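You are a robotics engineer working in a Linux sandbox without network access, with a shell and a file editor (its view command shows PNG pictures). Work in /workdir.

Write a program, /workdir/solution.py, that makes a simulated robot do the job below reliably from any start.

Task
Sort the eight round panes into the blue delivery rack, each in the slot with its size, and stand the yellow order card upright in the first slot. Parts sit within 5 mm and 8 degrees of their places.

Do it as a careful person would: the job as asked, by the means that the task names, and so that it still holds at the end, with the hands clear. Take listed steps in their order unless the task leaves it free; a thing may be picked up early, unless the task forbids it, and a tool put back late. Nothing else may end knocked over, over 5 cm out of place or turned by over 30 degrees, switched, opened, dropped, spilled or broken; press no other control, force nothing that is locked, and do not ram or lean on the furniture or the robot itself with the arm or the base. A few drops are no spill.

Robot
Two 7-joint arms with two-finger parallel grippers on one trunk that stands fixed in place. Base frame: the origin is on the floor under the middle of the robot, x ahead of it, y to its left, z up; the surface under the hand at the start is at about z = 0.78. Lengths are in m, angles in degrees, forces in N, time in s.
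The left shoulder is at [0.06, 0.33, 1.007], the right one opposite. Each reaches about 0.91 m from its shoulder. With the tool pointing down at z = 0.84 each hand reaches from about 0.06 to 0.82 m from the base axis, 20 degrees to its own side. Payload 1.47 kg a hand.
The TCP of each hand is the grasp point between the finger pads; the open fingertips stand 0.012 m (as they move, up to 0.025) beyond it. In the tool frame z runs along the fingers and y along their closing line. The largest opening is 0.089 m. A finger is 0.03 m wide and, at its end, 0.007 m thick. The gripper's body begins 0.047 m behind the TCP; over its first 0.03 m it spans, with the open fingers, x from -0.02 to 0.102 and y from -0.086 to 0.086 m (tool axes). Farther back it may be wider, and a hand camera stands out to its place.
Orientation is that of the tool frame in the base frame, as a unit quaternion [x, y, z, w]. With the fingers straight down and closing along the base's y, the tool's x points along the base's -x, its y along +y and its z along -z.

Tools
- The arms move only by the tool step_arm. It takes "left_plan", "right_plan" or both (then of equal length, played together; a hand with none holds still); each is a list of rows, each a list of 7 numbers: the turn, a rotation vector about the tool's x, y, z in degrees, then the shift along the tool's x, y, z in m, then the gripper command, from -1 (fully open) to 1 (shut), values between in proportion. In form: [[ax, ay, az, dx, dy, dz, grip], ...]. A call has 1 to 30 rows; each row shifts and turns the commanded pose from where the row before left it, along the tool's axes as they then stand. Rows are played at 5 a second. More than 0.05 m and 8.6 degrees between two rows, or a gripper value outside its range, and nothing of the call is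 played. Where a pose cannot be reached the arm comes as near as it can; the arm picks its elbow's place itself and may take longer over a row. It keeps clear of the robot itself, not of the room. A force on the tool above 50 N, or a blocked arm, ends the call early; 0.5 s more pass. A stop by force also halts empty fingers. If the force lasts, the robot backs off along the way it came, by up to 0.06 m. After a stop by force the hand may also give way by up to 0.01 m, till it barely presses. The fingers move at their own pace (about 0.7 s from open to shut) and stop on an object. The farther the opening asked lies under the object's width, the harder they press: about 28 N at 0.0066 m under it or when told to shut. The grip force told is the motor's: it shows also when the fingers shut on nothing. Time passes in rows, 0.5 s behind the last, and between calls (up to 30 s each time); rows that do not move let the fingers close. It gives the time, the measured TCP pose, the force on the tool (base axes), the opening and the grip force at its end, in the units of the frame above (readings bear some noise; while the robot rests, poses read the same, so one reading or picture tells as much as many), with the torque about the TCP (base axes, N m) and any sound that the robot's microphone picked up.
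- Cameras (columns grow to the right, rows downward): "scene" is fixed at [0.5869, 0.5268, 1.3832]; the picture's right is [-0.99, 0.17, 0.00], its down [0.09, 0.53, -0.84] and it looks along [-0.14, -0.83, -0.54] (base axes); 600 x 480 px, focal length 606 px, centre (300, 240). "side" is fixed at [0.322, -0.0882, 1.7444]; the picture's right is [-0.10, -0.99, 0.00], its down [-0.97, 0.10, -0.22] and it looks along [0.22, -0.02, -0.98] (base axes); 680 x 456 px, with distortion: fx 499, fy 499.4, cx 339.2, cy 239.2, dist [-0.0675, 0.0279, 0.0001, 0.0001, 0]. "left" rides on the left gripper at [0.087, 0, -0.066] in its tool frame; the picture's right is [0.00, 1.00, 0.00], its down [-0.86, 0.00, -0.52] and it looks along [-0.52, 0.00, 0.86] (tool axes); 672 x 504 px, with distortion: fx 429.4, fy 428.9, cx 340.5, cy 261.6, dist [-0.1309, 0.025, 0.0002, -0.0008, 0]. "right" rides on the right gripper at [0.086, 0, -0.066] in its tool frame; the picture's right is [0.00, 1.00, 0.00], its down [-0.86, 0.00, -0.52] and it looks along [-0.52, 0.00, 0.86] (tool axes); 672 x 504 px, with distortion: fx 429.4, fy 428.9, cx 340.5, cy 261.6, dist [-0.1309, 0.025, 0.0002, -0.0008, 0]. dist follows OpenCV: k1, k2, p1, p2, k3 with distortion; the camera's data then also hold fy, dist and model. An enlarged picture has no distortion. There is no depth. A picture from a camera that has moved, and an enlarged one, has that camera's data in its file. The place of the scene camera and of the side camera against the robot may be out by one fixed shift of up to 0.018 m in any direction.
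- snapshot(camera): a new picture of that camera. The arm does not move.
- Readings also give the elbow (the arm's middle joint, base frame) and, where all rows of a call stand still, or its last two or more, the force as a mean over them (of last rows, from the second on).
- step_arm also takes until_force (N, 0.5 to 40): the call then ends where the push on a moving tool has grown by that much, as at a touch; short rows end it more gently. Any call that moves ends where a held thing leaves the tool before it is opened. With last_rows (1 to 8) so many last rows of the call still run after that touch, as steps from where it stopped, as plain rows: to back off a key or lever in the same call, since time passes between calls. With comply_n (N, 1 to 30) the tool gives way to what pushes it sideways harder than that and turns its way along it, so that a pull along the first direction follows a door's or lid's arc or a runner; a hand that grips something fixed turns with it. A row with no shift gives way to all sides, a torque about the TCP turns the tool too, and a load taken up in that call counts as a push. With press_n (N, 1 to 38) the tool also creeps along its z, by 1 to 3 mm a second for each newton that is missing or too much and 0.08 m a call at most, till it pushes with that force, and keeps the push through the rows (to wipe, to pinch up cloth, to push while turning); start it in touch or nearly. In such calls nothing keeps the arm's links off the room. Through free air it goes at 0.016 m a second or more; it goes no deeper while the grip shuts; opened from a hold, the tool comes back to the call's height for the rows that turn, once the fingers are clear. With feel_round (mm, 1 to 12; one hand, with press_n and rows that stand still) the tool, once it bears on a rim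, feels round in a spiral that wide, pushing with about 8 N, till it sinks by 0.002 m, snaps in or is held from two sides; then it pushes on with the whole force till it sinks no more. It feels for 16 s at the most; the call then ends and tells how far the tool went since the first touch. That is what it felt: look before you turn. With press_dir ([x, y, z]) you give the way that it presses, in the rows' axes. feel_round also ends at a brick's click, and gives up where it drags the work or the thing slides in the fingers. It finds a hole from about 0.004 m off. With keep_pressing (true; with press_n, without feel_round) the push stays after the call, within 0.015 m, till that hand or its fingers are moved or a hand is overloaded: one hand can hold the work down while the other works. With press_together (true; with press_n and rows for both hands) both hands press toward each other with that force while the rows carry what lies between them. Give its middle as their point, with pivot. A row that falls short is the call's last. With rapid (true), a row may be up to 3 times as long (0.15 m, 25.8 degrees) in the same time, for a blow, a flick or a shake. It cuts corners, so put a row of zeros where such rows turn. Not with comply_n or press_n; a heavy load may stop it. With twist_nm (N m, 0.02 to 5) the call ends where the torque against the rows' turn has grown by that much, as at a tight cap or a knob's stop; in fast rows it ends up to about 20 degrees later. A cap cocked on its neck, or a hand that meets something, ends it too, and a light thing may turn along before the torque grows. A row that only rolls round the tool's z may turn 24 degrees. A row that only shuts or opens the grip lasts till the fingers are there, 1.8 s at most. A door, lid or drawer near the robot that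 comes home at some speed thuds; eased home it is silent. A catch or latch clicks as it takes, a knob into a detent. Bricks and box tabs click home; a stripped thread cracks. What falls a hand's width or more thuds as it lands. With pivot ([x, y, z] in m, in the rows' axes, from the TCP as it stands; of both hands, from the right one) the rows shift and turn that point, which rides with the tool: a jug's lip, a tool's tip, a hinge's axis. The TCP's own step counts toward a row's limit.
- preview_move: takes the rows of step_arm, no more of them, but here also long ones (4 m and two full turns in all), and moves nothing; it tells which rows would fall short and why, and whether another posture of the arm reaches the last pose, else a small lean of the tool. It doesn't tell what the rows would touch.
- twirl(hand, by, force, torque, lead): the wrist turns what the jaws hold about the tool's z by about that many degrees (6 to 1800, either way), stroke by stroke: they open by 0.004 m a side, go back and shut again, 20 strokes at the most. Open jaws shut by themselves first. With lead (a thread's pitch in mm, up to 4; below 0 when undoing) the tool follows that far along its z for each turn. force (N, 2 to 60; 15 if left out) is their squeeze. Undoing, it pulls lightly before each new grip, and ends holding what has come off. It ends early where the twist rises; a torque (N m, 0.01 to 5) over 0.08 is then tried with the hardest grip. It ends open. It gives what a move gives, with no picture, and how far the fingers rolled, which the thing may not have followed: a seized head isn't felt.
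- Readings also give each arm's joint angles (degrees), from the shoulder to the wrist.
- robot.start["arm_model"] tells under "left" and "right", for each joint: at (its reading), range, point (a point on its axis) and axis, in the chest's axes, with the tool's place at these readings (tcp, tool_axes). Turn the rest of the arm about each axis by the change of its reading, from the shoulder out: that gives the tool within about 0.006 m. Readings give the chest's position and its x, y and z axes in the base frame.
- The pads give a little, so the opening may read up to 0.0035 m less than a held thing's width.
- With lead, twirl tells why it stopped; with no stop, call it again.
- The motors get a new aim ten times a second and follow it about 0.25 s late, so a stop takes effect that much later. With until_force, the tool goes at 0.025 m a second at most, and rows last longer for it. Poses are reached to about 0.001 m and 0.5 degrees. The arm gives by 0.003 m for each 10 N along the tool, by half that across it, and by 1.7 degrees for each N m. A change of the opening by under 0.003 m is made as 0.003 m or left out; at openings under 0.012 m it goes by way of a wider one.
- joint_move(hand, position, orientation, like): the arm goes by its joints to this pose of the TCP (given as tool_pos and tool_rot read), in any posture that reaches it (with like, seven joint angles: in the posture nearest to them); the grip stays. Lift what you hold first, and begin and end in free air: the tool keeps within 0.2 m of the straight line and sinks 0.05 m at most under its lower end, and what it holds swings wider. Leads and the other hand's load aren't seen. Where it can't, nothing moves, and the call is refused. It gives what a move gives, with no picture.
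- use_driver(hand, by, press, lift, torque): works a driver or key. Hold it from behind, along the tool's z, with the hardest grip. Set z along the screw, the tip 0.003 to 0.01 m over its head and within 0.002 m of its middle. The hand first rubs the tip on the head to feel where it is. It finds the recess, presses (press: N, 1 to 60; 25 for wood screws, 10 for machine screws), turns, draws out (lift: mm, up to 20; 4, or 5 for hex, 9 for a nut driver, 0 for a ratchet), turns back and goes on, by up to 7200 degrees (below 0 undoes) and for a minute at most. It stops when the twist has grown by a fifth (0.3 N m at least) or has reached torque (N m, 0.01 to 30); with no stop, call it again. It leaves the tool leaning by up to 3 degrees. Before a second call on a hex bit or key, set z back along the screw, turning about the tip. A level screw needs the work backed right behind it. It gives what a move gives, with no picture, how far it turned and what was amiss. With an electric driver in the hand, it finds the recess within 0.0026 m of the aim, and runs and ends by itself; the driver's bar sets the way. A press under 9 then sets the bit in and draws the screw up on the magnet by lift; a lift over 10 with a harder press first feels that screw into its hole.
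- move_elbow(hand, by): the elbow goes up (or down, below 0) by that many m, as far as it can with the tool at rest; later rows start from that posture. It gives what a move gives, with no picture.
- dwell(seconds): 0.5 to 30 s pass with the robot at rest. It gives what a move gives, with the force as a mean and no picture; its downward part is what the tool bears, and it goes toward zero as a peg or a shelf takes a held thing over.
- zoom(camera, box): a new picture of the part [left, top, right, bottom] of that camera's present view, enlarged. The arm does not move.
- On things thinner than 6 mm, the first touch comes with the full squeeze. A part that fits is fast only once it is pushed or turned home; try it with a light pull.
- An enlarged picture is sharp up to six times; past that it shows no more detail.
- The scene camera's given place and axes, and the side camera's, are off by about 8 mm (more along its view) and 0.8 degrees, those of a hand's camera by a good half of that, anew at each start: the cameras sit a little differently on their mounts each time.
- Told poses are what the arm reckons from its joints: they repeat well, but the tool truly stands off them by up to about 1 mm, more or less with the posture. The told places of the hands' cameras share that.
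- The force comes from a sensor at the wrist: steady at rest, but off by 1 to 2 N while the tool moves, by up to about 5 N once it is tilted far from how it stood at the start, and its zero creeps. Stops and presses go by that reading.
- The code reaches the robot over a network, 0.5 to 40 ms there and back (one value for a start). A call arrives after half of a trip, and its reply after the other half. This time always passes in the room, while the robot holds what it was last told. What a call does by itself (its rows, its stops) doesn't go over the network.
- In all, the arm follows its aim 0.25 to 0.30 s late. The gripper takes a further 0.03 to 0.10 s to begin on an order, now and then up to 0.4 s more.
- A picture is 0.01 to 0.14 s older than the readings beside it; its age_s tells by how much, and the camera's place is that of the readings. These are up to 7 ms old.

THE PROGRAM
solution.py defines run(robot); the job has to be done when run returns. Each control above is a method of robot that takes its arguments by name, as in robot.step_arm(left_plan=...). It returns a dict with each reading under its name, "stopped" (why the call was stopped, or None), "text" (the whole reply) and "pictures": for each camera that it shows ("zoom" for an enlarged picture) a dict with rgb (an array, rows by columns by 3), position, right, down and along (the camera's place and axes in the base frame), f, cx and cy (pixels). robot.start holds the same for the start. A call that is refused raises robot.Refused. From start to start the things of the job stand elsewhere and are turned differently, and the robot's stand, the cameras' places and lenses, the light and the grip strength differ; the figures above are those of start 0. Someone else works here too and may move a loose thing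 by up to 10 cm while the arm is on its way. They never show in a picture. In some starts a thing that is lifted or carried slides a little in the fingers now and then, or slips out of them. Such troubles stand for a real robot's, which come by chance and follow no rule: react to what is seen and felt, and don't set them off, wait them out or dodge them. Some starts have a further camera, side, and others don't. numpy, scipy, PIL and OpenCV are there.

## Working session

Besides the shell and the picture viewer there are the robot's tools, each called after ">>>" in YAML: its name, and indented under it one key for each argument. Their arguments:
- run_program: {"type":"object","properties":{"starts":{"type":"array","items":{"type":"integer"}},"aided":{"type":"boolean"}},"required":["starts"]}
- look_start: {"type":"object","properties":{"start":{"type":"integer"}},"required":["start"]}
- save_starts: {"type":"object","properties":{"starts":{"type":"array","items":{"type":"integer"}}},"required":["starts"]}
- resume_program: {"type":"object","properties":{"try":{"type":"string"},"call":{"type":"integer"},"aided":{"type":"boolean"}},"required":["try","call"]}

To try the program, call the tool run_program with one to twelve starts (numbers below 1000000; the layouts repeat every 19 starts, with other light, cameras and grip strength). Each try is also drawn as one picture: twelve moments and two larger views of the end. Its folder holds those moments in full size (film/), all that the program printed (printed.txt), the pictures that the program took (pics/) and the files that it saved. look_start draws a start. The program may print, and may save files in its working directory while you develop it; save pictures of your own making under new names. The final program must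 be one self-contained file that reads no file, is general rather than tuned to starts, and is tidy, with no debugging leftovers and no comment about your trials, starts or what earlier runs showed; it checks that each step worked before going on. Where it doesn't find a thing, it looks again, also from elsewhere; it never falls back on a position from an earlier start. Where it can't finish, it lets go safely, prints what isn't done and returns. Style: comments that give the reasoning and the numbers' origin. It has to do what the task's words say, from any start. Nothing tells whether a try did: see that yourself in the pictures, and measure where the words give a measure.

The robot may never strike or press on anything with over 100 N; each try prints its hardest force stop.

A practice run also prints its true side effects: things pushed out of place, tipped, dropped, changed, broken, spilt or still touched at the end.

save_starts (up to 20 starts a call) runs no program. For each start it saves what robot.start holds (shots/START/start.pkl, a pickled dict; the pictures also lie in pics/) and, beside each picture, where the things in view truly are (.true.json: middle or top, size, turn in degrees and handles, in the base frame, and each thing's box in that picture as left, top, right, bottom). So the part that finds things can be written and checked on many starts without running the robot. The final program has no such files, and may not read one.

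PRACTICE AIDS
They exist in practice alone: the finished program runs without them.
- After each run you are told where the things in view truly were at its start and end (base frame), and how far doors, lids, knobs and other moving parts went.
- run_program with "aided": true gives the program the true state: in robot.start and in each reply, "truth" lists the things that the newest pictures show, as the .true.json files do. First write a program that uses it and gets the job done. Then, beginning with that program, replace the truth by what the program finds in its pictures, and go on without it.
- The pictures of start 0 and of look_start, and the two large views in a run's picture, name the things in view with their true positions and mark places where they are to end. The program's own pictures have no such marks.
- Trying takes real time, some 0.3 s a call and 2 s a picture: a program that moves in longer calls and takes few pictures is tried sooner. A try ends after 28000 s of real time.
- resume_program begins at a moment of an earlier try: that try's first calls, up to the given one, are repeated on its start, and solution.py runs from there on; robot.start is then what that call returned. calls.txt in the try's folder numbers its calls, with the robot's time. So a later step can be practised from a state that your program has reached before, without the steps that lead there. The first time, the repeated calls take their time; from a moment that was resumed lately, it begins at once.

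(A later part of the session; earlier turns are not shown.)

View /workdir/v/a.png

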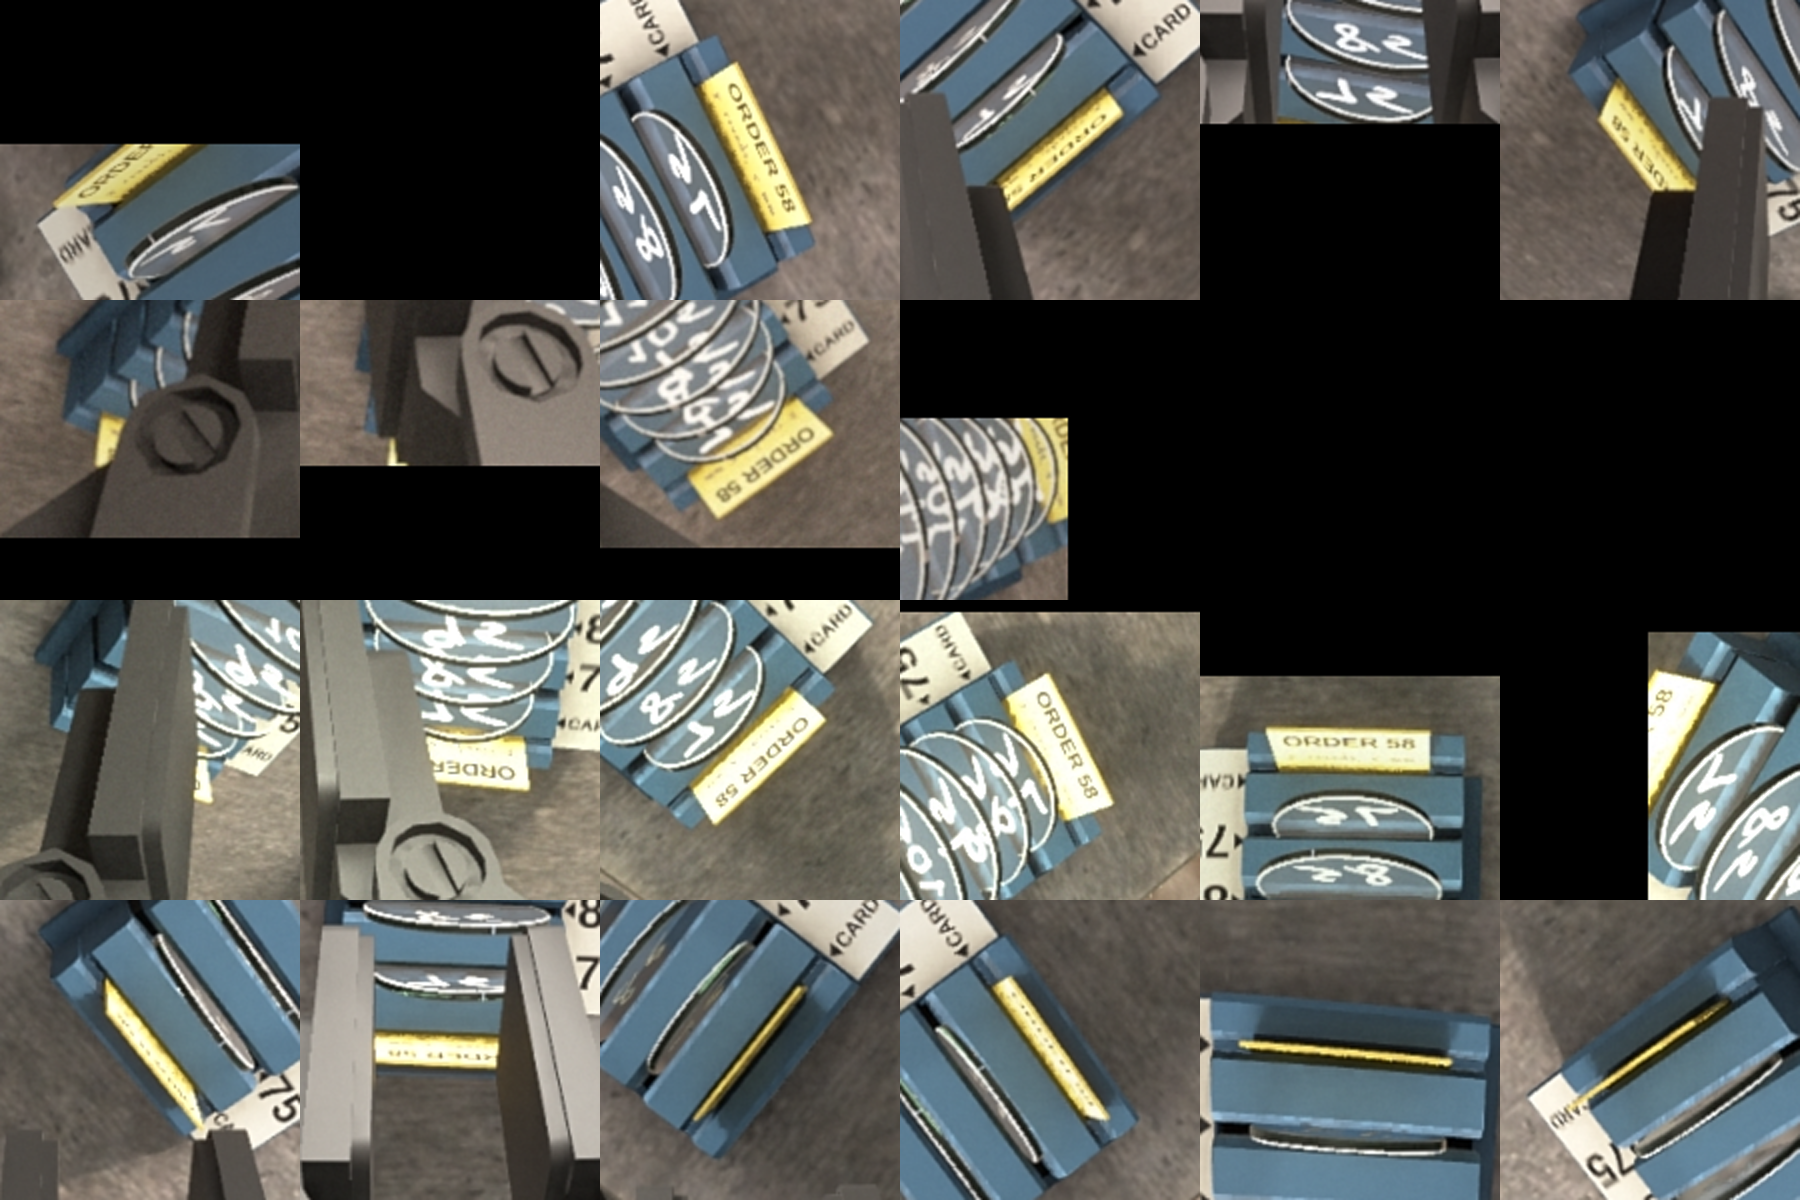

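```bash
cd /workdir && ls && wc -l src/* && cat mk.sh && cat src/a_model* src/b_vision*
```

```text
__pycache__
dev
mk.sh
pics
runs
shots
solution.py
src
start0
summ.py
v
  155 src/a_model.py
  285 src/b_vision.py
  215 src/c_arm.py
  120 src/d_plan.py
  292 src/e_job.py
 1067 total
#!/bin/bash
cd /workdir
cat src/a_model.py src/b_vision.py src/c_arm.py src/d_plan.py src/e_job.py "$@" > solution.py
python -m py_compile solution.py && wc -l solution.py
"""Sort the eight round panes and the order card from the brown stand into the blue rack.

Both hand cameras survey the table: they calibrate their own mounts, find stand and rack by
fitting a model to the pictures, and tell the panes apart by their rims. Then, largest first,
each part is pinched by its faces, drawn straight out of its slot and lowered by touch into the
rack. Anything unexpected leads to a new survey and a new plan, and a last survey checks the result.
"""
import itertools
from collections import namedtuple

import cv2
import numpy as np
from scipy.optimize import least_squares, linear_sum_assignment
from scipy.spatial import ConvexHull
from scipy.spatial.transform import Rotation

# ---------------------------------------------------------------------------------------------
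# Shapes (m), measured in close pictures from the hand cameras.
#
# Stand and rack are the same comb of ten ribs; the rack has a label strip beside it as well.
# A comb's frame: origin on the table under the middle slot, x along the slots (toward the
# labels), y along the row from the card's slot (number 0) to the 145 slot (number 8), z up.
# ---------------------------------------------------------------------------------------------
TABLE = 0.78                     # from the task
PITCH = 0.031
SLOT_Y = (np.arange(9) - 4) * PITCH
SLOT_HALF = np.array([0.0013] + [0.0029] * 8)
RIB_X, RIB_TOP, COMB_Y = 0.052, 0.059, 0.143
CHAMFER_Y, CHAMFER_Z = 0.0035, 0.005
PLATE_X, PLATE_TOP = 0.064, 0.012
LABEL_X, LABEL_TOP = 0.0915, 0.037
VEE_TIP = 0.014                  # a pane rests in a V with 30 degree flanks, which centres it
UP = np.array([0.0, 0.0, 1.0])


def turn_z(angle):
    c, s = np.cos(angle), np.sin(angle)
    return np.array([[c, -s, 0], [s, c, 0], [0, 0, 1.0]])


def wrap(angle):
    return (angle + np.pi) % (2 * np.pi) - np.pi


def unit(v):
    return v / np.linalg.norm(v, axis=-1, keepdims=True)


def corners(xs, ys, zs):
    return np.array(list(itertools.product(xs, ys, zs)), float)


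def solid(points):
    """The convex hull of the points, as rows (normal, offset) that are negative inside."""
    return np.unique(ConvexHull(points).equations.round(7), axis=0)


def placed(body, origin, axes):
    normals = body[:, :3] @ axes.T
    return np.column_stack([normals, body[:, 3] - normals @ origin])


def hidden(points, eye, bodies):
    """Which of the points have one of the solids between them and the eye."""
    blocked = np.zeros(len(points), bool)
    for body in bodies:
        height = points @ body[:, :3].T + body[:, 3] + 2e-5  # a point on a face is outside
        climb = (eye - points) @ body[:, :3].T
        crossing = -height / np.where(climb == 0, 1e-12, climb)
        blocked |= np.where(climb < 0, crossing, 0).max(1) < np.where(climb >= 0, crossing, 1).min(1)
    return blocked


class Part:
    """A pane or the card. Its frame is that of a comb, with the origin in its own middle."""

    def __init__(self, slot):
        self.slot = slot  # where it belongs in the rack, by the labels CARD, 75, 85, ... 145
        self.is_card = slot == 0
        if self.is_card:
            self.name, self.thick, self.seat = "the order card", 0.002, 0.062
            self.half_width, self.half_height = 0.036, 0.028
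            self.outline = corners((-0.036, 0.036), [0], (-0.028, 0.028))[[0, 1, 3, 2]]
        else:
            radius = 0.0325 + 0.005 * slot
            self.name, self.thick = f"the {2000 * radius:.0f} mm pane", 0.005
            self.half_width = self.half_height = radius
            self.seat = VEE_TIP + radius / np.cos(np.radians(30))
            a = np.linspace(0, 2 * np.pi, 24, endpoint=False)
            self.outline = radius * np.column_stack([np.cos(a), 0 * a, np.sin(a)])
        self.bottom = self.seat - self.half_height
        self.body = self.slab(0)
        self.shadow = self.slab(0.003)  # with room for its play in a slot

    def slab(self, grow):
        side = np.array([0, self.thick / 2 + grow, 0])
        outline = self.outline * (1 + grow / self.half_height)
        return solid(np.vstack([outline + side, outline - side]))


PARTS = [Part(slot) for slot in range(9)]


class Comb:
    """The stand or the rack: its shape, its pose (x, y, z, yaw) and what stands in its slots."""

    def __init__(self, name):
        self.name, self.is_rack = name, name == "rack"
        self.pose, self.holds = None, [None] * 9
        self.x_range = (-PLATE_X, LABEL_X if self.is_rack else PLATE_X)

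        def block(y0, y1, z0, z1):
            return [(y0, z0), (y1, z0), (y1, z1), (y0, z1)]

        # Every piece is a profile in (y, z) drawn out along x.
        prisms = [(block(-COMB_Y, COMB_Y, 0, PLATE_TOP), *self.x_range)]
        shoulder = RIB_TOP - CHAMFER_Z
        for a, b in zip([-COMB_Y, *(SLOT_Y + SLOT_HALF)], [*(SLOT_Y - SLOT_HALF), COMB_Y]):
            prisms.append(([(a, PLATE_TOP), (b, PLATE_TOP), (b, shoulder), (b - CHAMFER_Y, RIB_TOP),
                            (a + CHAMFER_Y, RIB_TOP), (a, shoulder)], -RIB_X, RIB_X))
        if self.is_rack:
            prisms.append((block(-COMB_Y, COMB_Y, PLATE_TOP, LABEL_TOP), RIB_X + 0.001, LABEL_X))
        self.bodies, middles, spans = [], [], []
        for profile, x0, x1 in prisms:
            near, far = (np.array([[x, y, z] for y, z in profile]) for x in (x0, x1))
            self.bodies.append(solid(np.vstack([near, far])))
            for a, b in [*zip(near, far), *zip(near, np.roll(near, 1, 0)), *zip(far, np.roll(far, 1, 0))]:
                n = int(np.ceil(np.linalg.norm(b - a) / 0.011))
                middles += [a + (b - a) * (k + 0.5) / n for k in range(n)]
                spans += [(b - a) / n] * n
        self.middles, self.spans = np.array(middles), np.array(spans)  # its edges, in short pieces
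        # The slots' floors are too dark to show an edge, so they only serve to hide others.
        self.bodies.append(solid(corners((-0.05, 0.05), (-0.14, 0.14), (0.001, 0.035))))
        self.hull = solid(np.vstack([corners((-RIB_X, RIB_X), (-COMB_Y, COMB_Y), (0, RIB_TOP)),
                                     corners(self.x_range, (-COMB_Y, COMB_Y), (0, PLATE_TOP)),
                                     corners(self.x_range[1:], (-COMB_Y, COMB_Y),
                                             [LABEL_TOP if self.is_rack else 0])]))

    def to_base(self, points, pose=None):
        pose = self.pose if pose is None else pose
        return np.asarray(points) @ turn_z(pose[3]).T + pose[:3]

    def seat(self, slot, part, pose=None):
        """Where the part's middle is when it stands in that slot."""
        return self.to_base([0, SLOT_Y[slot], part.seat], pose)

    def contents(self, pose=None, shape="shadow", but=None):
        pose = self.pose if pose is None else pose
        return [placed(getattr(part, shape), self.seat(slot, part, pose), turn_z(pose[3]))
                for slot, part in enumerate(self.holds) if part and part is not but]

    def outer(self, pose=None):
        pose = self.pose if pose is None else pose
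        return placed(self.hull, pose[:3], turn_z(pose[3]))


# ---------------------------------------------------------------------------------------------
# Seeing
# ---------------------------------------------------------------------------------------------
def told_pose(picture):
    """Place and axes of the camera as the robot tells them, freed of rounding."""
    u, _, vt = np.linalg.svd(np.column_stack([picture[k] for k in ("right", "down", "along")]))
    return np.array(picture["position"], float), u @ vt


def corrected(pose, error):
    """A camera's pose after the error of its mount (shift, rotation vector; in its own axes)."""
    return pose[0] + pose[1] @ error[:3], pose[1] @ Rotation.from_rotvec(error[3:]).as_matrix()


def sample(image, uv):
    """The image's values at pixel places of any shape."""
    flat = uv.reshape(-1, 2).astype(np.float32)
    rows = np.resize(flat, (len(flat) // 1024 + 1, 1024, 2))  # remap takes only short rows
    values = cv2.remap(image, rows, None, cv2.INTER_LINEAR, borderMode=cv2.BORDER_REPLICATE)
    return values.reshape(-1, *image.shape[2:])[:len(flat)].reshape(*uv.shape[:-1], *image.shape[2:])


class View:
    """A picture with its camera, and the solids (fingers, held part) that stand in its way."""

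    def __init__(self, picture, error=np.zeros(6), blinds=()):
        self.rgb, self.blinds = np.ascontiguousarray(picture["rgb"]), list(blinds)
        self.told = told_pose(picture)
        self.eye, self.axes = corrected(self.told, error)
        self.focal = np.array([picture["f"], picture.get("fy", picture["f"])])
        self.centre = np.array([picture["cx"], picture["cy"]]) - 0.5  # pixel middles at whole numbers
        self.dist = np.array(picture.get("dist", np.zeros(5)), float)
        self.size = np.array(self.rgb.shape[1::-1])
        # The root lifts the dark wood's edges to about the strength of the bright ones.
        self.tone = cv2.GaussianBlur(np.sqrt(self.rgb.astype(np.float32) / 255), (0, 0), 0.6)
        # Thin white lines, from 0 to 1 and widened by a pixel; the table's grain gives about 0.02.
        round_5, round_3 = (cv2.getStructuringElement(cv2.MORPH_ELLIPSE, (n, n)) for n in (5, 3))
        ridge = cv2.dilate(cv2.morphologyEx(self.tone.min(2), cv2.MORPH_TOPHAT, round_5), round_3)
        self.lines = ridge ** 2 / (ridge ** 2 + 0.05 ** 2)
        # Colour is judged against the median of the picture, which is the grey table: that takes
        # out the camera's cast and the brightness of the room.
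        logs = np.log(cv2.GaussianBlur(self.rgb.astype(np.float32), (0, 0), 1.2) + 6)
        red, green, blue = np.moveaxis(logs, -1, 0)
        self.light, self.warm, self.green = (
            a - np.float32(np.median(a[::4, ::4])) for a in (green, red - blue, green - (red + blue) / 2))

    def project(self, points):
        q = (np.asarray(points) - self.eye) @ self.axes
        # The lens model holds only near the picture; what is far outside stays outside.
        x, y = np.moveaxis(np.clip(q[..., :2] / np.maximum(q[..., 2:], 1e-3), -1.3, 1.3), -1, 0)
        k1, k2, p1, p2, k3 = self.dist
        r = x * x + y * y
        s = 1 + r * (k1 + r * (k2 + r * k3))
        return self.centre + self.focal * np.stack([x * s + 2 * p1 * x * y + p2 * (r + 2 * x * x),
                                                    y * s + p1 * (r + 2 * y * y) + 2 * p2 * x * y], -1)

    def rays(self, uv):
        """Directions through the pixels, in the camera's axes."""
        matrix = np.array([[self.focal[0], 0, self.centre[0]], [0, self.focal[1], self.centre[1]], [0, 0, 1]])
        flat = cv2.undistortPointsIter(np.asarray(uv, float).reshape(-1, 1, 2), matrix, self.dist,
                                       None, None, (cv2.TERM_CRITERIA_COUNT, 20, 0))
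        return np.column_stack([flat[:, 0], np.ones(len(flat))])

    def shows(self, points, bodies=()):
        uv = self.project(points)
        seen = ((uv > 3) & (uv < self.size - 4)).all(1)
        seen[seen] = ~hidden(points[seen], self.eye, [*self.blinds, *bodies])
        return seen

    def colour(self, name):
        """How surely each pixel has the colour of the named thing, from 0 to 1."""
        def above(image, low, high):
            return np.clip((image - low) / (high - low), 0, 1)

        if name == "rack":
            return above(-self.warm, 0.2, 0.45) * above(self.light, -1.4, -0.8)
        if name == "card":
            return above(self.warm, 0.4, 0.6) * above(self.green, 0.12, 0.2)
        if name == "rim":  # glass is green where one looks into its edge
            return above(self.green - abs(self.warm) / 2, 0, 0.1)
        return above(self.warm, 0, 0.25) * above(-self.light, 0, 0.2)

    def edge_profiles(self, middles, spans, reach):
        """For short pieces of edge: their pixel places and normals, and the strength of the
        picture's gradient along each normal, in half pixels out to `reach` pixels either way."""
        uv = self.project(middles)
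        along = self.project(middles + spans / 2) - self.project(middles - spans / 2)
        normal = unit(along + 1e-9)[:, ::-1] * [1, -1]
        steps = np.arange(-2 * reach - 1, 2 * reach + 2) / 2
        places = (uv[:, None, None] + normal[:, None, None] * steps[:, None, None]
                  + along[:, None, None] * np.linspace(-0.36, 0.36, 4)[:, None])
        profile = sample(self.tone, places).mean(2)
        return uv, normal, np.linalg.norm(profile[:, 2:] - profile[:, :-2], axis=-1)


def mount_error(views):
    """The error of a hand camera's mount, from features that several of its pictures share:
    with the right error, the two rays to each feature meet. None if the pictures don't tell."""
    sift, features, pairs = cv2.SIFT_create(1500, contrastThreshold=0.01), [], []
    for view in views:
        points, codes = sift.detectAndCompute(cv2.cvtColor(view.rgb, cv2.COLOR_RGB2GRAY), None)
        if len(points) > 20:
            # OpenCV's SIFT tells its places a quarter pixel too far right and down.
            features.append((view.told, view.rays(np.array([p.pt for p in points]) - 0.25), codes))
    for (pose_a, rays_a, codes_a), (pose_b, rays_b, codes_b) in itertools.combinations(features, 2):
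        good = [m for m, second in cv2.BFMatcher().knnMatch(codes_a, codes_b, k=2)
                if m.distance < 0.72 * second.distance][::2]
        if len(good) > 10 and np.linalg.norm(pose_a[0] - pose_b[0]) > 0.04:
            pairs.append((pose_a, rays_a[[m.queryIdx for m in good]], pose_b, rays_b[[m.trainIdx for m in good]]))

    def misses(error):
        out = []
        for pose_a, rays_a, pose_b, rays_b in pairs:
            (eye_a, axes_a), (eye_b, axes_b) = corrected(pose_a, error), corrected(pose_b, error)
            a, b, base = rays_a @ axes_a.T, rays_b @ axes_b.T, eye_b - eye_a
            scale = np.sqrt((np.cross(base, a) ** 2 + np.cross(base, b) ** 2).sum(1))
            out.append(views[0].focal[0] * (np.cross(a, b) @ base) / scale)
        return np.concatenate(out)

    if len(pairs) < 6:
        return None
    error = np.zeros(6)
    for pixels in (5, 1, 0.4):
        error = least_squares(misses, error, loss="cauchy", f_scale=pixels, x_scale=[1e-3] * 3 + [3e-3] * 3).x
    # The task gives about 5 mm and half a degree; five times that is a false fit.
    sound = (abs(misses(error)) < 1).sum() > 300 and abs(error[:3]).max() < 0.025 and abs(error[3:]).max() < 0.045
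    return error if sound else None


def guess_comb(comb, views):
    """The comb's rough pose, up to a half turn: where its colour fills its outline, and ends
    there, on a map drawn at the height of the ribs."""
    cell = 0.003
    xs, ys = np.arange(0.1, 0.95, cell), np.arange(-0.7, 0.7, cell)  # all that the arms can reach
    places = corners(xs, ys, [TABLE + RIB_TOP])
    depth = RIB_TOP - (LABEL_TOP if comb.is_rack else 0.004)
    votes, counts = np.zeros((2, len(places)))
    for view in views:
        seen = view.shows(places) & (unit(view.eye - places)[:, 2] > 0.5)  # not at a grazing angle
        # A flank shows the colour too, beside the outline; under the comb it shows at both heights.
        colour = view.colour(comb.name)
        votes += seen * np.minimum(*(sample(colour, view.project(p)) for p in (places, places - depth * UP)))
        counts += seen
    # What few pictures show counts less: it may be the floor, far under the map.
    chart = (votes / (counts + 0.2 * len(views))).reshape(len(xs), len(ys)).astype(np.float32)
    offsets = corners(*[np.arange(-64, 65) * cell] * 2, [0]).reshape(129, 129, 3)
    scores = []
    for yaw in np.radians(np.arange(0, 180, 2)):
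        local = abs(offsets @ turn_z(yaw))
        beyond = np.maximum(local[..., 0] - RIB_X, local[..., 1] - COMB_Y)
        stripes = 1 - 3 * np.cos(2 * np.pi * local[..., 1] / PITCH)  # colour on the ribs, none between
        stencil = np.where(beyond < 0, stripes, -1.0 * (beyond < 0.03)).astype(np.float32)
        _, score, _, (j, i) = cv2.minMaxLoc(cv2.filter2D(chart, -1, stencil, borderType=cv2.BORDER_CONSTANT))
        scores.append((score, xs[i], ys[j], TABLE, yaw))
    return np.array(max(scores)[1:])


def fit_comb(comb, pose, views, others=(), shift=0.004, turn=1.5, free_height=False):
    """Lay the comb's edges on those of the pictures, searching `shift` m and `turn` degrees round
    the pose. Gives the pose and its quality: the share of the visible edges that were found in
    place, of those along the slots or of those across them, whichever is less."""
    free = [0, 1, 3, 2] if free_height else [0, 1, 3]

    def measure(pose, metres):
        # Glass bends the rays, so edges behind a pane count as hidden.
        bodies = [*others, *comb.contents(pose), *(placed(b, pose[:3], turn_z(pose[3])) for b in comb.bodies)]
        middles, spans = comb.to_base(comb.middles, pose), comb.spans @ turn_z(pose[3]).T
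        reach = int(np.ceil(max(metres * v.focal[0] / (v.eye[2] - pose[2] - RIB_TOP) for v in views))) + 2
        slopes, strengths = [np.zeros((0, 4))], [np.zeros((0, 4 * reach + 1))]
        for view in views:
            seen = view.shows(middles, bodies)
            if seen.any():
                uv, normal, strength = view.edge_profiles(middles[seen], spans[seen], reach)
                slopes.append(np.column_stack([  # pixels across the edge for each unit of the pose
                    ((view.project(comb.to_base(comb.middles[seen], pose + 1e-5 * step)) - uv) * normal).sum(1) / 1e-5
                    for step in np.eye(4)]))
                strengths.append(strength)
        strength = np.vstack(strengths)
        peak = np.zeros(strength.shape, bool)
        peak[:, 1:-1] = (strength[:, 1:-1] > strength[:, :-2]) & (strength[:, 1:-1] >= strength[:, 2:])
        # Grain and wood figure give gradients of about 0.01, true edges several times that.
        return np.vstack(slopes), strength, peak * strength ** 2 / (strength ** 2 + 0.02 ** 2), 2 * reach

    pose = np.array(pose, float)
    while shift > 0.0015:  # a grid search, made finer each round
        slope, _, weight, middle = measure(pose, shift + np.radians(turn) * 0.1)
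        if len(slope) < 30:
            return pose, 0.0
        grid = corners(*[np.linspace(-1, 1, 13)] * 3) * [shift, shift, np.radians(turn)]
        blur = max(1.5, np.median(np.hypot(slope[:, 0], slope[:, 1])) * shift / 6)
        spread = cv2.GaussianBlur(weight.astype(np.float32), (6 * int(blur) + 7, 1), blur)
        index = np.clip(np.rint(2 * grid @ slope[:, [0, 1, 3]].T).astype(int) + middle, 0, 2 * middle)
        pose[[0, 1, 3]] += grid[spread[np.arange(len(slope)), index].sum(1).argmax()]
        shift, turn = shift / 3, turn / 3
    for pixels in (1.2, 0.8, 0.5):  # then least squares on the nearest peaks
        slope, strength, weight, middle = measure(pose, 0.001)
        if len(slope) < 30:
            return pose, 0.0
        rows, across = np.arange(len(slope)), (np.arange(2 * middle + 1) - middle) / 2
        k = np.clip((weight / (1 + (across / 1.5) ** 2)).argmax(1), 1, 2 * middle - 1)
        before, at, after = (strength[rows, k + d] for d in (-1, 0, 1))
        offset = across[k] + np.clip((after - before) / (4 * (2 * at - before - after) + 1e-9), -0.25, 0.25)
        step = np.zeros(len(free))
        for _ in range(6):
            root = np.sqrt(weight[rows, k]) / (1 + ((offset - slope[:, free] @ step) / pixels) ** 2)
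            step = np.linalg.lstsq(slope[:, free] * root[:, None], offset * root, rcond=None)[0]
        pose[free] += step
    found = weight[rows, k] * (abs(offset) < 0.75)
    x, y = abs(slope[:, :2] @ turn_z(pose[3])[:2, :2]).T
    return pose, min(found[kind].sum() / max(kind.sum(), 10) for kind in (x > y, x <= y))


def mean_at(views, image_of, points, bodies=()):
    """The mean of a map of the pictures at those of the points that show; nan if none does."""
    values = np.concatenate([sample(image_of(v), v.project(points))[v.shows(points, bodies)] for v in views])
    return values.mean() if len(values) > 3 else np.nan


def try_pose(comb, pose, views, others=()):
    """The pose fitted from that one, and its merit. Most edges would fit as well one slot further
    on, so the comb's colour where an eleventh rib would be counts against it."""
    pose, quality = fit_comb(comb, pose, views, others)
    ends = [comb.to_base(corners(np.linspace(-0.045, 0.045, 9), (y - 0.002, y + 0.002), [RIB_TOP]), pose)
            for y in (-5.5 * PITCH, 5.5 * PITCH)]
    overhang = max(np.nan_to_num(mean_at(views, lambda v: v.colour(comb.name), end, others)) for end in ends)
    return pose, quality - 0.4 * overhang


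def card_score(comb, pose, slot, views):
    """How yellow it is where the card would stand out of that slot."""
    face = corners(np.linspace(-0.03, 0.03, 7), [SLOT_Y[slot]], np.linspace(0.065, 0.088, 5))
    return np.nan_to_num(mean_at(views, lambda v: v.colour("card"), comb.to_base(face, pose)))


def facing(comb, pose, views):
    """How clearly the comb points this way round: the stand by the card in its first slot, the
    rack by the print on its label strip."""
    if not comb.is_rack:
        return card_score(comb, pose, 0, views)
    xs = np.linspace(0.064, 0.086, 12)
    paper = comb.to_base(corners(xs, SLOT_Y[:-1] + PITCH / 2, [LABEL_TOP]), pose)
    digits = comb.to_base(corners(xs, np.add.outer(SLOT_Y[1:], [-0.002, 0.002]).ravel(), [LABEL_TOP]), pose)
    ribs = [placed(solid(corners((-RIB_X, RIB_X), (-COMB_Y, COMB_Y), (0, RIB_TOP))), pose[:3], turn_z(pose[3]))]
    return np.nan_to_num(mean_at(views, lambda v: v.light, paper, ribs) - mean_at(views, lambda v: v.light, digits, ribs))


def find_comb(comb, views):
    """The comb's pose, wherever it stands, or None if the pictures don't show it clearly."""
    def way_round(pose):
        # Once the card has left the stand, only its last pose tells its ends apart.
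        return facing(comb, pose, views) + (0 if comb.pose is None else 0.1 * np.cos(pose[3] - comb.pose[3]))

    guess = guess_comb(comb, views)
    pose = max((fit_comb(comb, guess + [0, 0, 0, flip], views, shift=0.022, turn=3.5)[0] for flip in (0, np.pi)),
               key=way_round)
    starts = [np.append(comb.to_base([0, k * PITCH, 0], pose), pose[3]) for k in (-1, 0, 1)]
    starts += [] if comb.pose is None else [comb.pose]
    pose, merit = max((try_pose(comb, start, views) for start in starts), key=lambda fit: fit[1])
    # A model laid anywhere finds up to a fifth of its edges by chance.
    return pose if merit > 0.22 and way_round(pose) > 0.07 else None


def rim_score(comb, slot, pane, views):
    """How clearly that pane stands in that slot: by how much more of its rim shows as white lines
    than of rims half a size larger and smaller. Scaled to be about 1 for a pane that is there."""
    angles = np.linspace(-0.5, np.pi + 0.5, 40)
    angles = angles[pane.seat + pane.half_width * np.sin(angles) > RIB_TOP + 0.003]
    leans = np.radians([-1.2, -0.6, 0, 0.6, 1.2])  # 0.8 mm of play over the slot's depth
    # The lines are the bevels, 0.3 mm inside the two edges.
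    lean, radius, face, angle = np.meshgrid(leans, pane.half_width - 0.0003 + np.array([0, -0.005, 0.005]),
                                            (-0.0022, 0.0022), angles, indexing="ij")
    z = pane.seat + radius * np.sin(angle)
    points = comb.to_base(np.stack([radius * np.cos(angle), SLOT_Y[slot] + face + lean * (z - 0.04), z], -1))
    seen = np.array([view.shows(points.reshape(-1, 3)).reshape(z.shape) for view in views])
    white = np.array([sample(view.lines, view.project(points)) for view in views])
    shares = (white * seen).sum((0, 3, 4)) / np.maximum(seen.sum((0, 3, 4)), 50)
    own, *others = shares[shares[:, 0].argmax()]
    return 5 * (own - np.mean(others))


def part_score(comb, slot, part, views):
    if part.is_card:
        return card_score(comb, comb.pose, slot, views)
    return rim_score(comb, slot, part, views) if slot else 0.0  # no pane fits the card's slot
```

```bash
cd /workdir && cat src/c_arm* src/d_plan*
```

```text
# ---------------------------------------------------------------------------------------------
# Moving
#
# A tool pose is six numbers: x, y, z of the TCP, then yaw (where the tool's x points), lean
# (about the closing line, so within a held pane's plane) and tip. With lean and tip at zero the
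# fingers point straight down. Yaw is not wrapped, so that it tells how far the wrist is wound.
# ---------------------------------------------------------------------------------------------
FINGERS_DOWN = np.diag([1.0, -1.0, -1.0])
FULL_GAP = 0.089
WORK_GAP = 0.019       # 7 mm to each side of a pane, and the fingers still clear its neighbours
EMPTY_GAP = 0.0006     # the card, the thinnest part, reads about 1.5 mm
FINGERTIP = 0.025      # beyond the TCP, with the fingers nearly shut
WRIST_BACK, WRIST_SIDE = 0.247, 0.076  # from the TCP to the wrist's middle, by the arm's model
MAX_STRETCH = 0.640    # shoulder to wrist; the straight arm has 0.649
MAX_WIND = np.radians(160)             # the last joint ends at 175 degrees
SWING_Z = TABLE + 0.31  # a joint move may sink 0.05 m; the fingertips still clear the panes by 0.06
TOUCH = 4              # N, twice the force sensor's error in motion
# What the hand fills, in the tool's axes: the jaws at the working gap, and the body with the
# camera on one side and a box on the other.
JAW_POINTS = np.vstack([corners((-0.016, 0.016), (-y, y), [z]) for y, z in
                        ((0.0165, FINGERTIP), (0.0215, 0.008), (0.0255, -0.02))])
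KNUCKLE_POINTS = np.vstack([corners((-0.016, 0.016), (-y, y), [z]) for y, z in
                            ((0.024, -0.018), (0.038, -0.033), (0.06, -0.047))])
BODY_POINTS = corners((-0.07, 0.115), (-0.086, 0.086), (-0.047, -0.25))


class Trouble(Exception):
    """A step did not go as it should."""


def tool_axes(pose):
    return Rotation.from_euler("ZYX", np.asarray(pose)[..., 3:] * [1, -1, 1]).as_matrix() @ FINGERS_DOWN


def between(waypoints, step, turn):
    """Poses along the straight legs through the waypoints, at most `step` m and `turn` degrees
    apart; the first waypoint is left out."""
    poses = []
    for a, b in zip(waypoints[:-1], waypoints[1:]):
        n = int(max(np.linalg.norm((b - a)[:3]) / step, np.degrees(np.linalg.norm((b - a)[3:])) / turn)) + 1
        poses += [a + (b - a) * (k + 1) / n for k in range(n)]
    return np.array(poses)


def at_height(pose, z):
    return np.array([*pose[:2], z, *pose[3:]])


class Hand:
    def __init__(self, robot, name):
        self.robot, self.name, self.side = robot, name, 1 if name == "left" else -1
        self.shoulder = np.add(robot.start["chest position"], robot.start["arm_model"][name]["point"][0])
        self.grip = -1.0
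        self.held = None          # the Grasp of the part in the fingers
        self.trail = []           # the waypoints by which it came in among the parts
        self.error = np.zeros(6)  # of the camera's mount
        self.mounts = []
        self.take_in(robot.start)

    def take_in(self, reply):
        self.reply = reply
        self.gap = reply[f"{self.name}_finger_gap"]
        self.told = (np.array(reply[f"{self.name}_tool_pos"]),
                     Rotation.from_quat(reply[f"{self.name}_tool_rot"]).as_matrix())
        self.set_pose(*self.told)
        if self.held and (self.gap < EMPTY_GAP or "left the tool" in (reply["stopped"] or "")):
            part = self.held.part
            self.release()
            raise Trouble(f"{part.name} slipped out of the fingers")

    def set_pose(self, position, axes):
        yaw, lean, tip = Rotation.from_matrix(axes @ FINGERS_DOWN).as_euler("ZYX") * [1, -1, 1]
        wound = self.heading(position) + self.side * np.radians(self.reply[f"{self.name}_joint angles"][6])
        self.pose = np.array([*position, wound + wrap(yaw - wound), lean, tip])

    def heading(self, position):
        return np.arctan2(position[1] - self.shoulder[1], position[0] - self.shoulder[0])

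    def unwound(self, position, yaw):
        """The same yaw, counted so that the wrist is wound least."""
        return self.heading(position) + wrap(yaw - self.heading(position))

    def strain(self, poses):
        """How far the arm is stretched and the wrist wound at each pose, with the elbow up."""
        poses = np.atleast_2d(poses)
        axes = tool_axes(poses)
        flange = poses[:, :3] - WRIST_BACK * axes[:, :, 2]
        outward = flange - self.shoulder - 0.2 * UP  # from about where the elbow is
        x, y = (outward * axes[:, :, 0]).sum(1), (outward * axes[:, :, 1]).sum(1)
        wrist = flange - WRIST_SIDE * unit(x[:, None] * axes[:, :, 0] + y[:, None] * axes[:, :, 1])
        rough = poses[:, 3] - self.heading(poses.T)
        return np.linalg.norm(wrist - self.shoulder, axis=1), abs(rough + wrap(np.arctan2(y, x) - rough))

    def reaches(self, poses):
        stretch, wind = self.strain(poses)
        return bool((stretch < MAX_STRETCH).all() and (wind < MAX_WIND).all())

    def within_reach(self, pose, spare=0.0):
        """The pose, drawn toward the shoulder as far as needed to reach it."""
        nearer = pose + np.outer(np.arange(0, 0.5, 0.002), [*unit(self.shoulder[:2] - pose[:2]), 0, 0, 0, 0])
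        return nearer[np.argmax(self.strain(nearer)[0] < MAX_STRETCH - spare)]

    def play(self, poses, **options):
        """One row for each pose. Gives the reason if the arm was stopped on the way."""
        path = np.vstack([self.pose, poses])
        axes = tool_axes(path)
        turns = Rotation.from_matrix(axes[:-1].transpose(0, 2, 1) @ axes[1:]).as_rotvec(degrees=True)
        shifts = np.einsum("nij,ni->nj", axes[:-1], np.diff(path[:, :3], axis=0))
        rows = np.column_stack([turns, shifts, np.full(len(turns), self.grip)]).tolist()
        for k in range(0, len(rows), 30):
            self.take_in(self.robot.step_arm(**{f"{self.name}_plan": rows[k:k + 30]}, **options))
            if self.reply["stopped"]:
                return self.reply["stopped"]
        if not self.is_at(path[-1]):
            raise Trouble(f"the {self.name} hand fell short of its pose")
        return None

    def is_at(self, pose):
        return np.linalg.norm((self.pose - pose)[:3]) < 0.006 and abs(self.pose - pose)[3:].max() < 0.04

    def go(self, *waypoints):
        """Straight through free air. A still row at each waypoint keeps the corners sharp."""
        poses, last = [], self.pose
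        for waypoint in waypoints:
            if abs(waypoint - last).max() > 1e-4:
                straight = between([last, waypoint], 0.025 if self.held else 0.035, 7)
                poses += [self.within_reach(pose) for pose in straight[:-1]] + [waypoint, waypoint]
                last = waypoint
        stopped = poses and self.play(poses)
        if stopped:
            raise Trouble(f"the {self.name} hand was stopped on its way: {stopped}")

    def feel_to(self, pose, force=TOUCH):
        """Slowly to the pose; true if a touch of that many N ended the move."""
        return bool(self.play(between([self.pose, pose], 0.005, 4), until_force=force))

    def swing(self, pose):
        """By the joints, into the posture with shoulder, elbow and wrist in one upright plane.
        Long runs of rows let the elbow drift; from here no joint is near its end."""
        heading = self.heading(pose)
        like = [-self.side * np.degrees(heading), 0, 0, 90, 0, 90, self.side * np.degrees(pose[3] - heading)]
        try:
            self.take_in(self.robot.joint_move(
                hand=self.name, position=pose[:3].tolist(), like=[float(angle) for angle in like],
                orientation=Rotation.from_matrix(tool_axes(pose)).as_quat().tolist()))
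        except self.robot.Refused:
            pass  # nothing has moved, so rows have to do
        if not self.is_at(pose):
            self.go(pose)

    def travel(self, pose):
        """Above everything to the pose. A load goes by rows, since only their path is known."""
        if self.held:
            return self.go(pose)
        if self.pose[2] < SWING_Z - 0.006:
            self.go(self.within_reach(at_height(self.pose, SWING_Z)))
        self.swing(self.within_reach(at_height(pose, max(pose[2], SWING_Z))))
        if not self.is_at(pose):
            self.go(pose)

    def advance(self, *waypoints):
        """In among the parts, ready to stop at a touch, and keeping the way back."""
        for waypoint in waypoints:
            if not self.is_at(waypoint):
                self.trail.append(self.pose)
                if self.feel_to(waypoint, 1.5 * TOUCH):
                    raise Trouble(f"the {self.name} hand touched something on its way in")

    def withdraw(self):
        trail, self.trail = self.trail, []
        self.go(*trail[::-1])

    def set_gap(self, gap):
        self.grip = 1 - 2 * gap / FULL_GAP
        self.take_in(self.robot.step_arm(**{f"{self.name}_plan": [[0, 0, 0, 0, 0, 0, self.grip]]}))

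    def release(self):
        self.held = None
        self.set_gap(WORK_GAP)
        if abs(self.gap - WORK_GAP) > 0.005:
            raise Trouble(f"the {self.name} fingers did not take their working gap")

    def look(self):
        picture = self.robot.snapshot(camera=self.name)["pictures"][self.name]
        eye, axes = told_pose(picture)
        # The camera's told pose is steadier than the tool's, so the tool's is taken from it, by
        # way of the mean of their offsets.
        self.mounts.append(np.column_stack([self.told[1].T @ axes, self.told[1].T @ (eye - self.told[0])]))
        mount = np.mean(self.mounts, axis=0)
        tool = axes @ Rotation.from_matrix(mount[:, :3]).as_matrix().T
        self.set_pose(eye - tool @ mount[:, 3], tool)
        blinds = [placed(solid(points * [1.2, 1.1, 1] + [0, 0, 0.002]), self.pose[:3], tool)
                  for points in (JAW_POINTS, KNUCKLE_POINTS)]
        if self.held:
            blinds.append(placed(self.held.body(0.003), self.pose[:3], tool))
        return View(picture, self.error, blinds)

    def depth_in_fingers(self):
        """How deep the held part's edge shows between the fingers, in m from an arbitrary mark.
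        The camera sees the part edge-on, as a stripe that ends lower the deeper it is held."""
        view, is_card = self.look(), self.held.part.is_card
        column, top = view.project(self.pose[:3] + tool_axes(self.pose) @ [0.03, 0, 0]).astype(int)
        stripe = view.colour("card" if is_card else "rim")[top:, column - 16:column + 17].max(1) - 0.5
        # The card's stripe ends where the pads hide it; a rim's has reflections in it to pass over.
        rows = np.argmax(stripe < 0) if is_card else np.cumsum(stripe).argmax()
        return rows / 2700  # 0.14 m away and seen at 55 degrees, 1 mm makes 2.7 pixels

    def viewpoint(self, target, distance, yaw, lean, tip):
        """The pose that has the camera look at the target from that distance, but no lower than
        clears the panes. Angles are in degrees; a lean of 31 looks straight down."""
        pose = np.array([*target, *np.radians([yaw, lean, tip])])
        pose[:3] -= tool_axes(pose) @ (np.array([0.087, 0, -0.066]) + distance * np.array([-0.52, 0, 0.86]))
        pose[2] = max(pose[2], SWING_Z + (0.04 if self.held else 0))
        return self.within_reach(pose, 0.015)

# ---------------------------------------------------------------------------------------------
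# Planning
# ---------------------------------------------------------------------------------------------
LEANS = np.radians([0, 10, -10, 20, -20, 30, -30, 38, -38])
# Heights of a part's lower edge, with room for it to slide down in the fingers.
OVER_RIBS = RIB_TOP + 0.025                               # just lifted out of its slot
OVER_ALL = PARTS[8].seat + PARTS[8].half_height + 0.03    # carried over the tallest pane

# Between a slot and free air. Side 1 has the tool turned round; the poses are the one just over
# the slot, a bend, and the one above everything.
Way = namedtuple("Way", "cost comb slot side poses")
Plan = namedtuple("Plan", "cost hand grasp way_out way_in")


class Grasp:
    """How a part sits in the fingers: pinched by its faces, the tool leaning in its plane."""

    def __init__(self, part, lean):
        self.part, self.lean = part, lean
        # The fingertips reach 32 mm over the edge, or less where a corner of theirs would come
        # within 5 mm of the ribs.
        edge = part.half_height / np.cos(lean) if part.is_card else part.half_height
        tips = max(edge - 0.032, (RIB_TOP + 0.005 + 0.015 * abs(np.sin(lean)) - part.seat) / np.cos(lean))
        self.middle = np.array([0, 0, tips + FINGERTIP])  # of the part, in the tool's axes

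    def axes(self):
        """The part's axes in the tool's."""
        return tool_axes([0, 0, 0, 0, self.lean, 0]).T

    def outline(self):
        return self.part.outline @ self.axes().T + self.middle

    def body(self, grow=0.0):
        return placed(self.part.slab(grow), self.middle, self.axes())

    def pose(self, hand, comb, slot, side):
        """The tool's pose with the part standing in the slot."""
        seat = comb.seat(slot, self.part)
        pose = np.array([*seat, hand.unwound(seat, comb.pose[3] + side * np.pi), self.lean, 0])
        pose[:3] -= tool_axes(pose) @ self.middle
        return pose


class Room:
    """What a hand and its load must keep clear of."""

    def __init__(self, combs, but):
        self.bodies = [b for comb in combs for b in [comb.outer(), *comb.contents(shape="body", but=but)]]
        self.points = np.vstack(
            [comb.to_base(corners((-RIB_X, RIB_X), np.linspace(-COMB_Y, COMB_Y, 12), [RIB_TOP])) for comb in combs]
            + [comb.to_base(part.outline + [0, SLOT_Y[slot], part.seat]) for comb in combs
               for slot, part in enumerate(comb.holds) if part and part is not but])
        # The leaflet stands behind the combs, 0.265 m high and leaning back by about 30 degrees.
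        # Take it as near as it can be: with its foot at their farthest corner.
        foot = max(comb.to_base(corners(comb.x_range, (-COMB_Y, COMB_Y), [0]))[:, 0].max() for comb in combs)
        self.bodies.append(solid(np.vstack([corners((foot, 2), (-1, 1), [TABLE]),
                                            corners((foot + 0.15, 2), (-1, 1), [TABLE + 0.27])])))
        self.hand = [(JAW_POINTS, solid(JAW_POINTS), 0.001), (KNUCKLE_POINTS, solid(KNUCKLE_POINTS), 0.001),
                     (BODY_POINTS, solid(BODY_POINTS), 0.006)]

    def free(self, poses, grasp=None):
        axes = tool_axes(poses)
        shapes = self.hand + ([(grasp.outline(), grasp.body(), 0.014)] if grasp else [])
        in_tool = np.einsum("nij,nki->nkj", axes, self.points - poses[:, None, :3])
        for points, body, margin in shapes:
            in_base = np.einsum("nij,kj->nki", axes, points) + poses[:, None, :3]
            for p, b in [(in_tool, body), *((in_base, b) for b in self.bodies)]:
                if (p @ b[:, :3].T + b[:, 3]).max(-1).min() < margin:
                    return False
        return True


def find_way(hand, room, grasp, comb, slot, side):
    """The best Way, or None. Straight up is best. Where the arm can't reach that high so far
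    out, the part first goes sideways in its own plane, past its neighbours, then inward."""
    seated = grasp.pose(hand, comb, slot, side)
    lifted = at_height(seated, seated[2] + OVER_RIBS - grasp.part.bottom)
    if not hand.reaches([seated, lifted]) or not room.free(between([lifted, seated], 0.015, 5)):
        return None
    rise, along = OVER_ALL - OVER_RIBS, turn_z(comb.pose[3])[:2, 0]
    # Sideways, the share of the rise that comes before the bend, and inward.
    options = corners(np.arange(-4, 5) * 0.04, (1, 0.67, 0.33, 0), np.arange(5) * 0.04)
    bends, ends = np.tile(lifted, (2, len(options), 1))
    bends[:, :2] += options[:, :1] * along
    bends[:, 2] += options[:, 1] * rise
    ends[:, :2] = bends[:, :2] + options[:, 2:] * unit(hand.shoulder[:2] - bends[:, :2])
    ends[:, 2] += rise
    stretch, wind = np.max([hand.strain(p) for p in (bends, ends, np.tile(lifted, (len(options), 1)))], axis=0)
    # In metres of detour. A nearly straight arm follows its aim less well, a lean loads the pads
    # with a twist, and a camera that leans below the fingers sees the comb badly.
    costs = (abs(options[:, 0]) + options[:, 2] + 0.03 * (1 - options[:, 1])
             + 6 * np.maximum(0, stretch - 0.62) + 0.2 * abs(grasp.lean) + 0.15 * max(0, -grasp.lean))
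    for k in np.argsort(costs, kind="stable"):
        if stretch[k] < MAX_STRETCH and wind[k] < MAX_WIND:
            if room.free(between([lifted, bends[k], ends[k]], 0.015, 5), grasp):
                return Way(costs[k], comb, slot, side, [lifted, bends[k], ends[k]])
    return None


def find_ways(hand, room, grasp, comb, slot):
    return [way for side in (0, 1) if (way := find_way(hand, room, grasp, comb, slot, side))]


def cheapest(options):
    return min(options, key=lambda option: option.cost, default=None)


def plan_carry(hands, room, part, source, target):
    """The best Plan for one hand to take the part from one (comb, slot) to another, or None."""
    plans = []
    for hand, lean in itertools.product(hands, LEANS):
        grasp = Grasp(part, lean)
        outs = find_ways(hand, room, grasp, *source)
        for out, into in itertools.product(outs, find_ways(hand, room, grasp, *target) if outs else []):
            if hand.reaches(between([out.poses[-1], into.poses[-1]], 0.03, 10)):
                # The same side at both ends keeps the writing facing the front of the row.
                turned = (out.side != into.side) * (1.0 if part.is_card else 0.15)
                plans.append(Plan(out.cost + into.cost + turned, hand, grasp, out, into))
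    return cheapest(plans)
```

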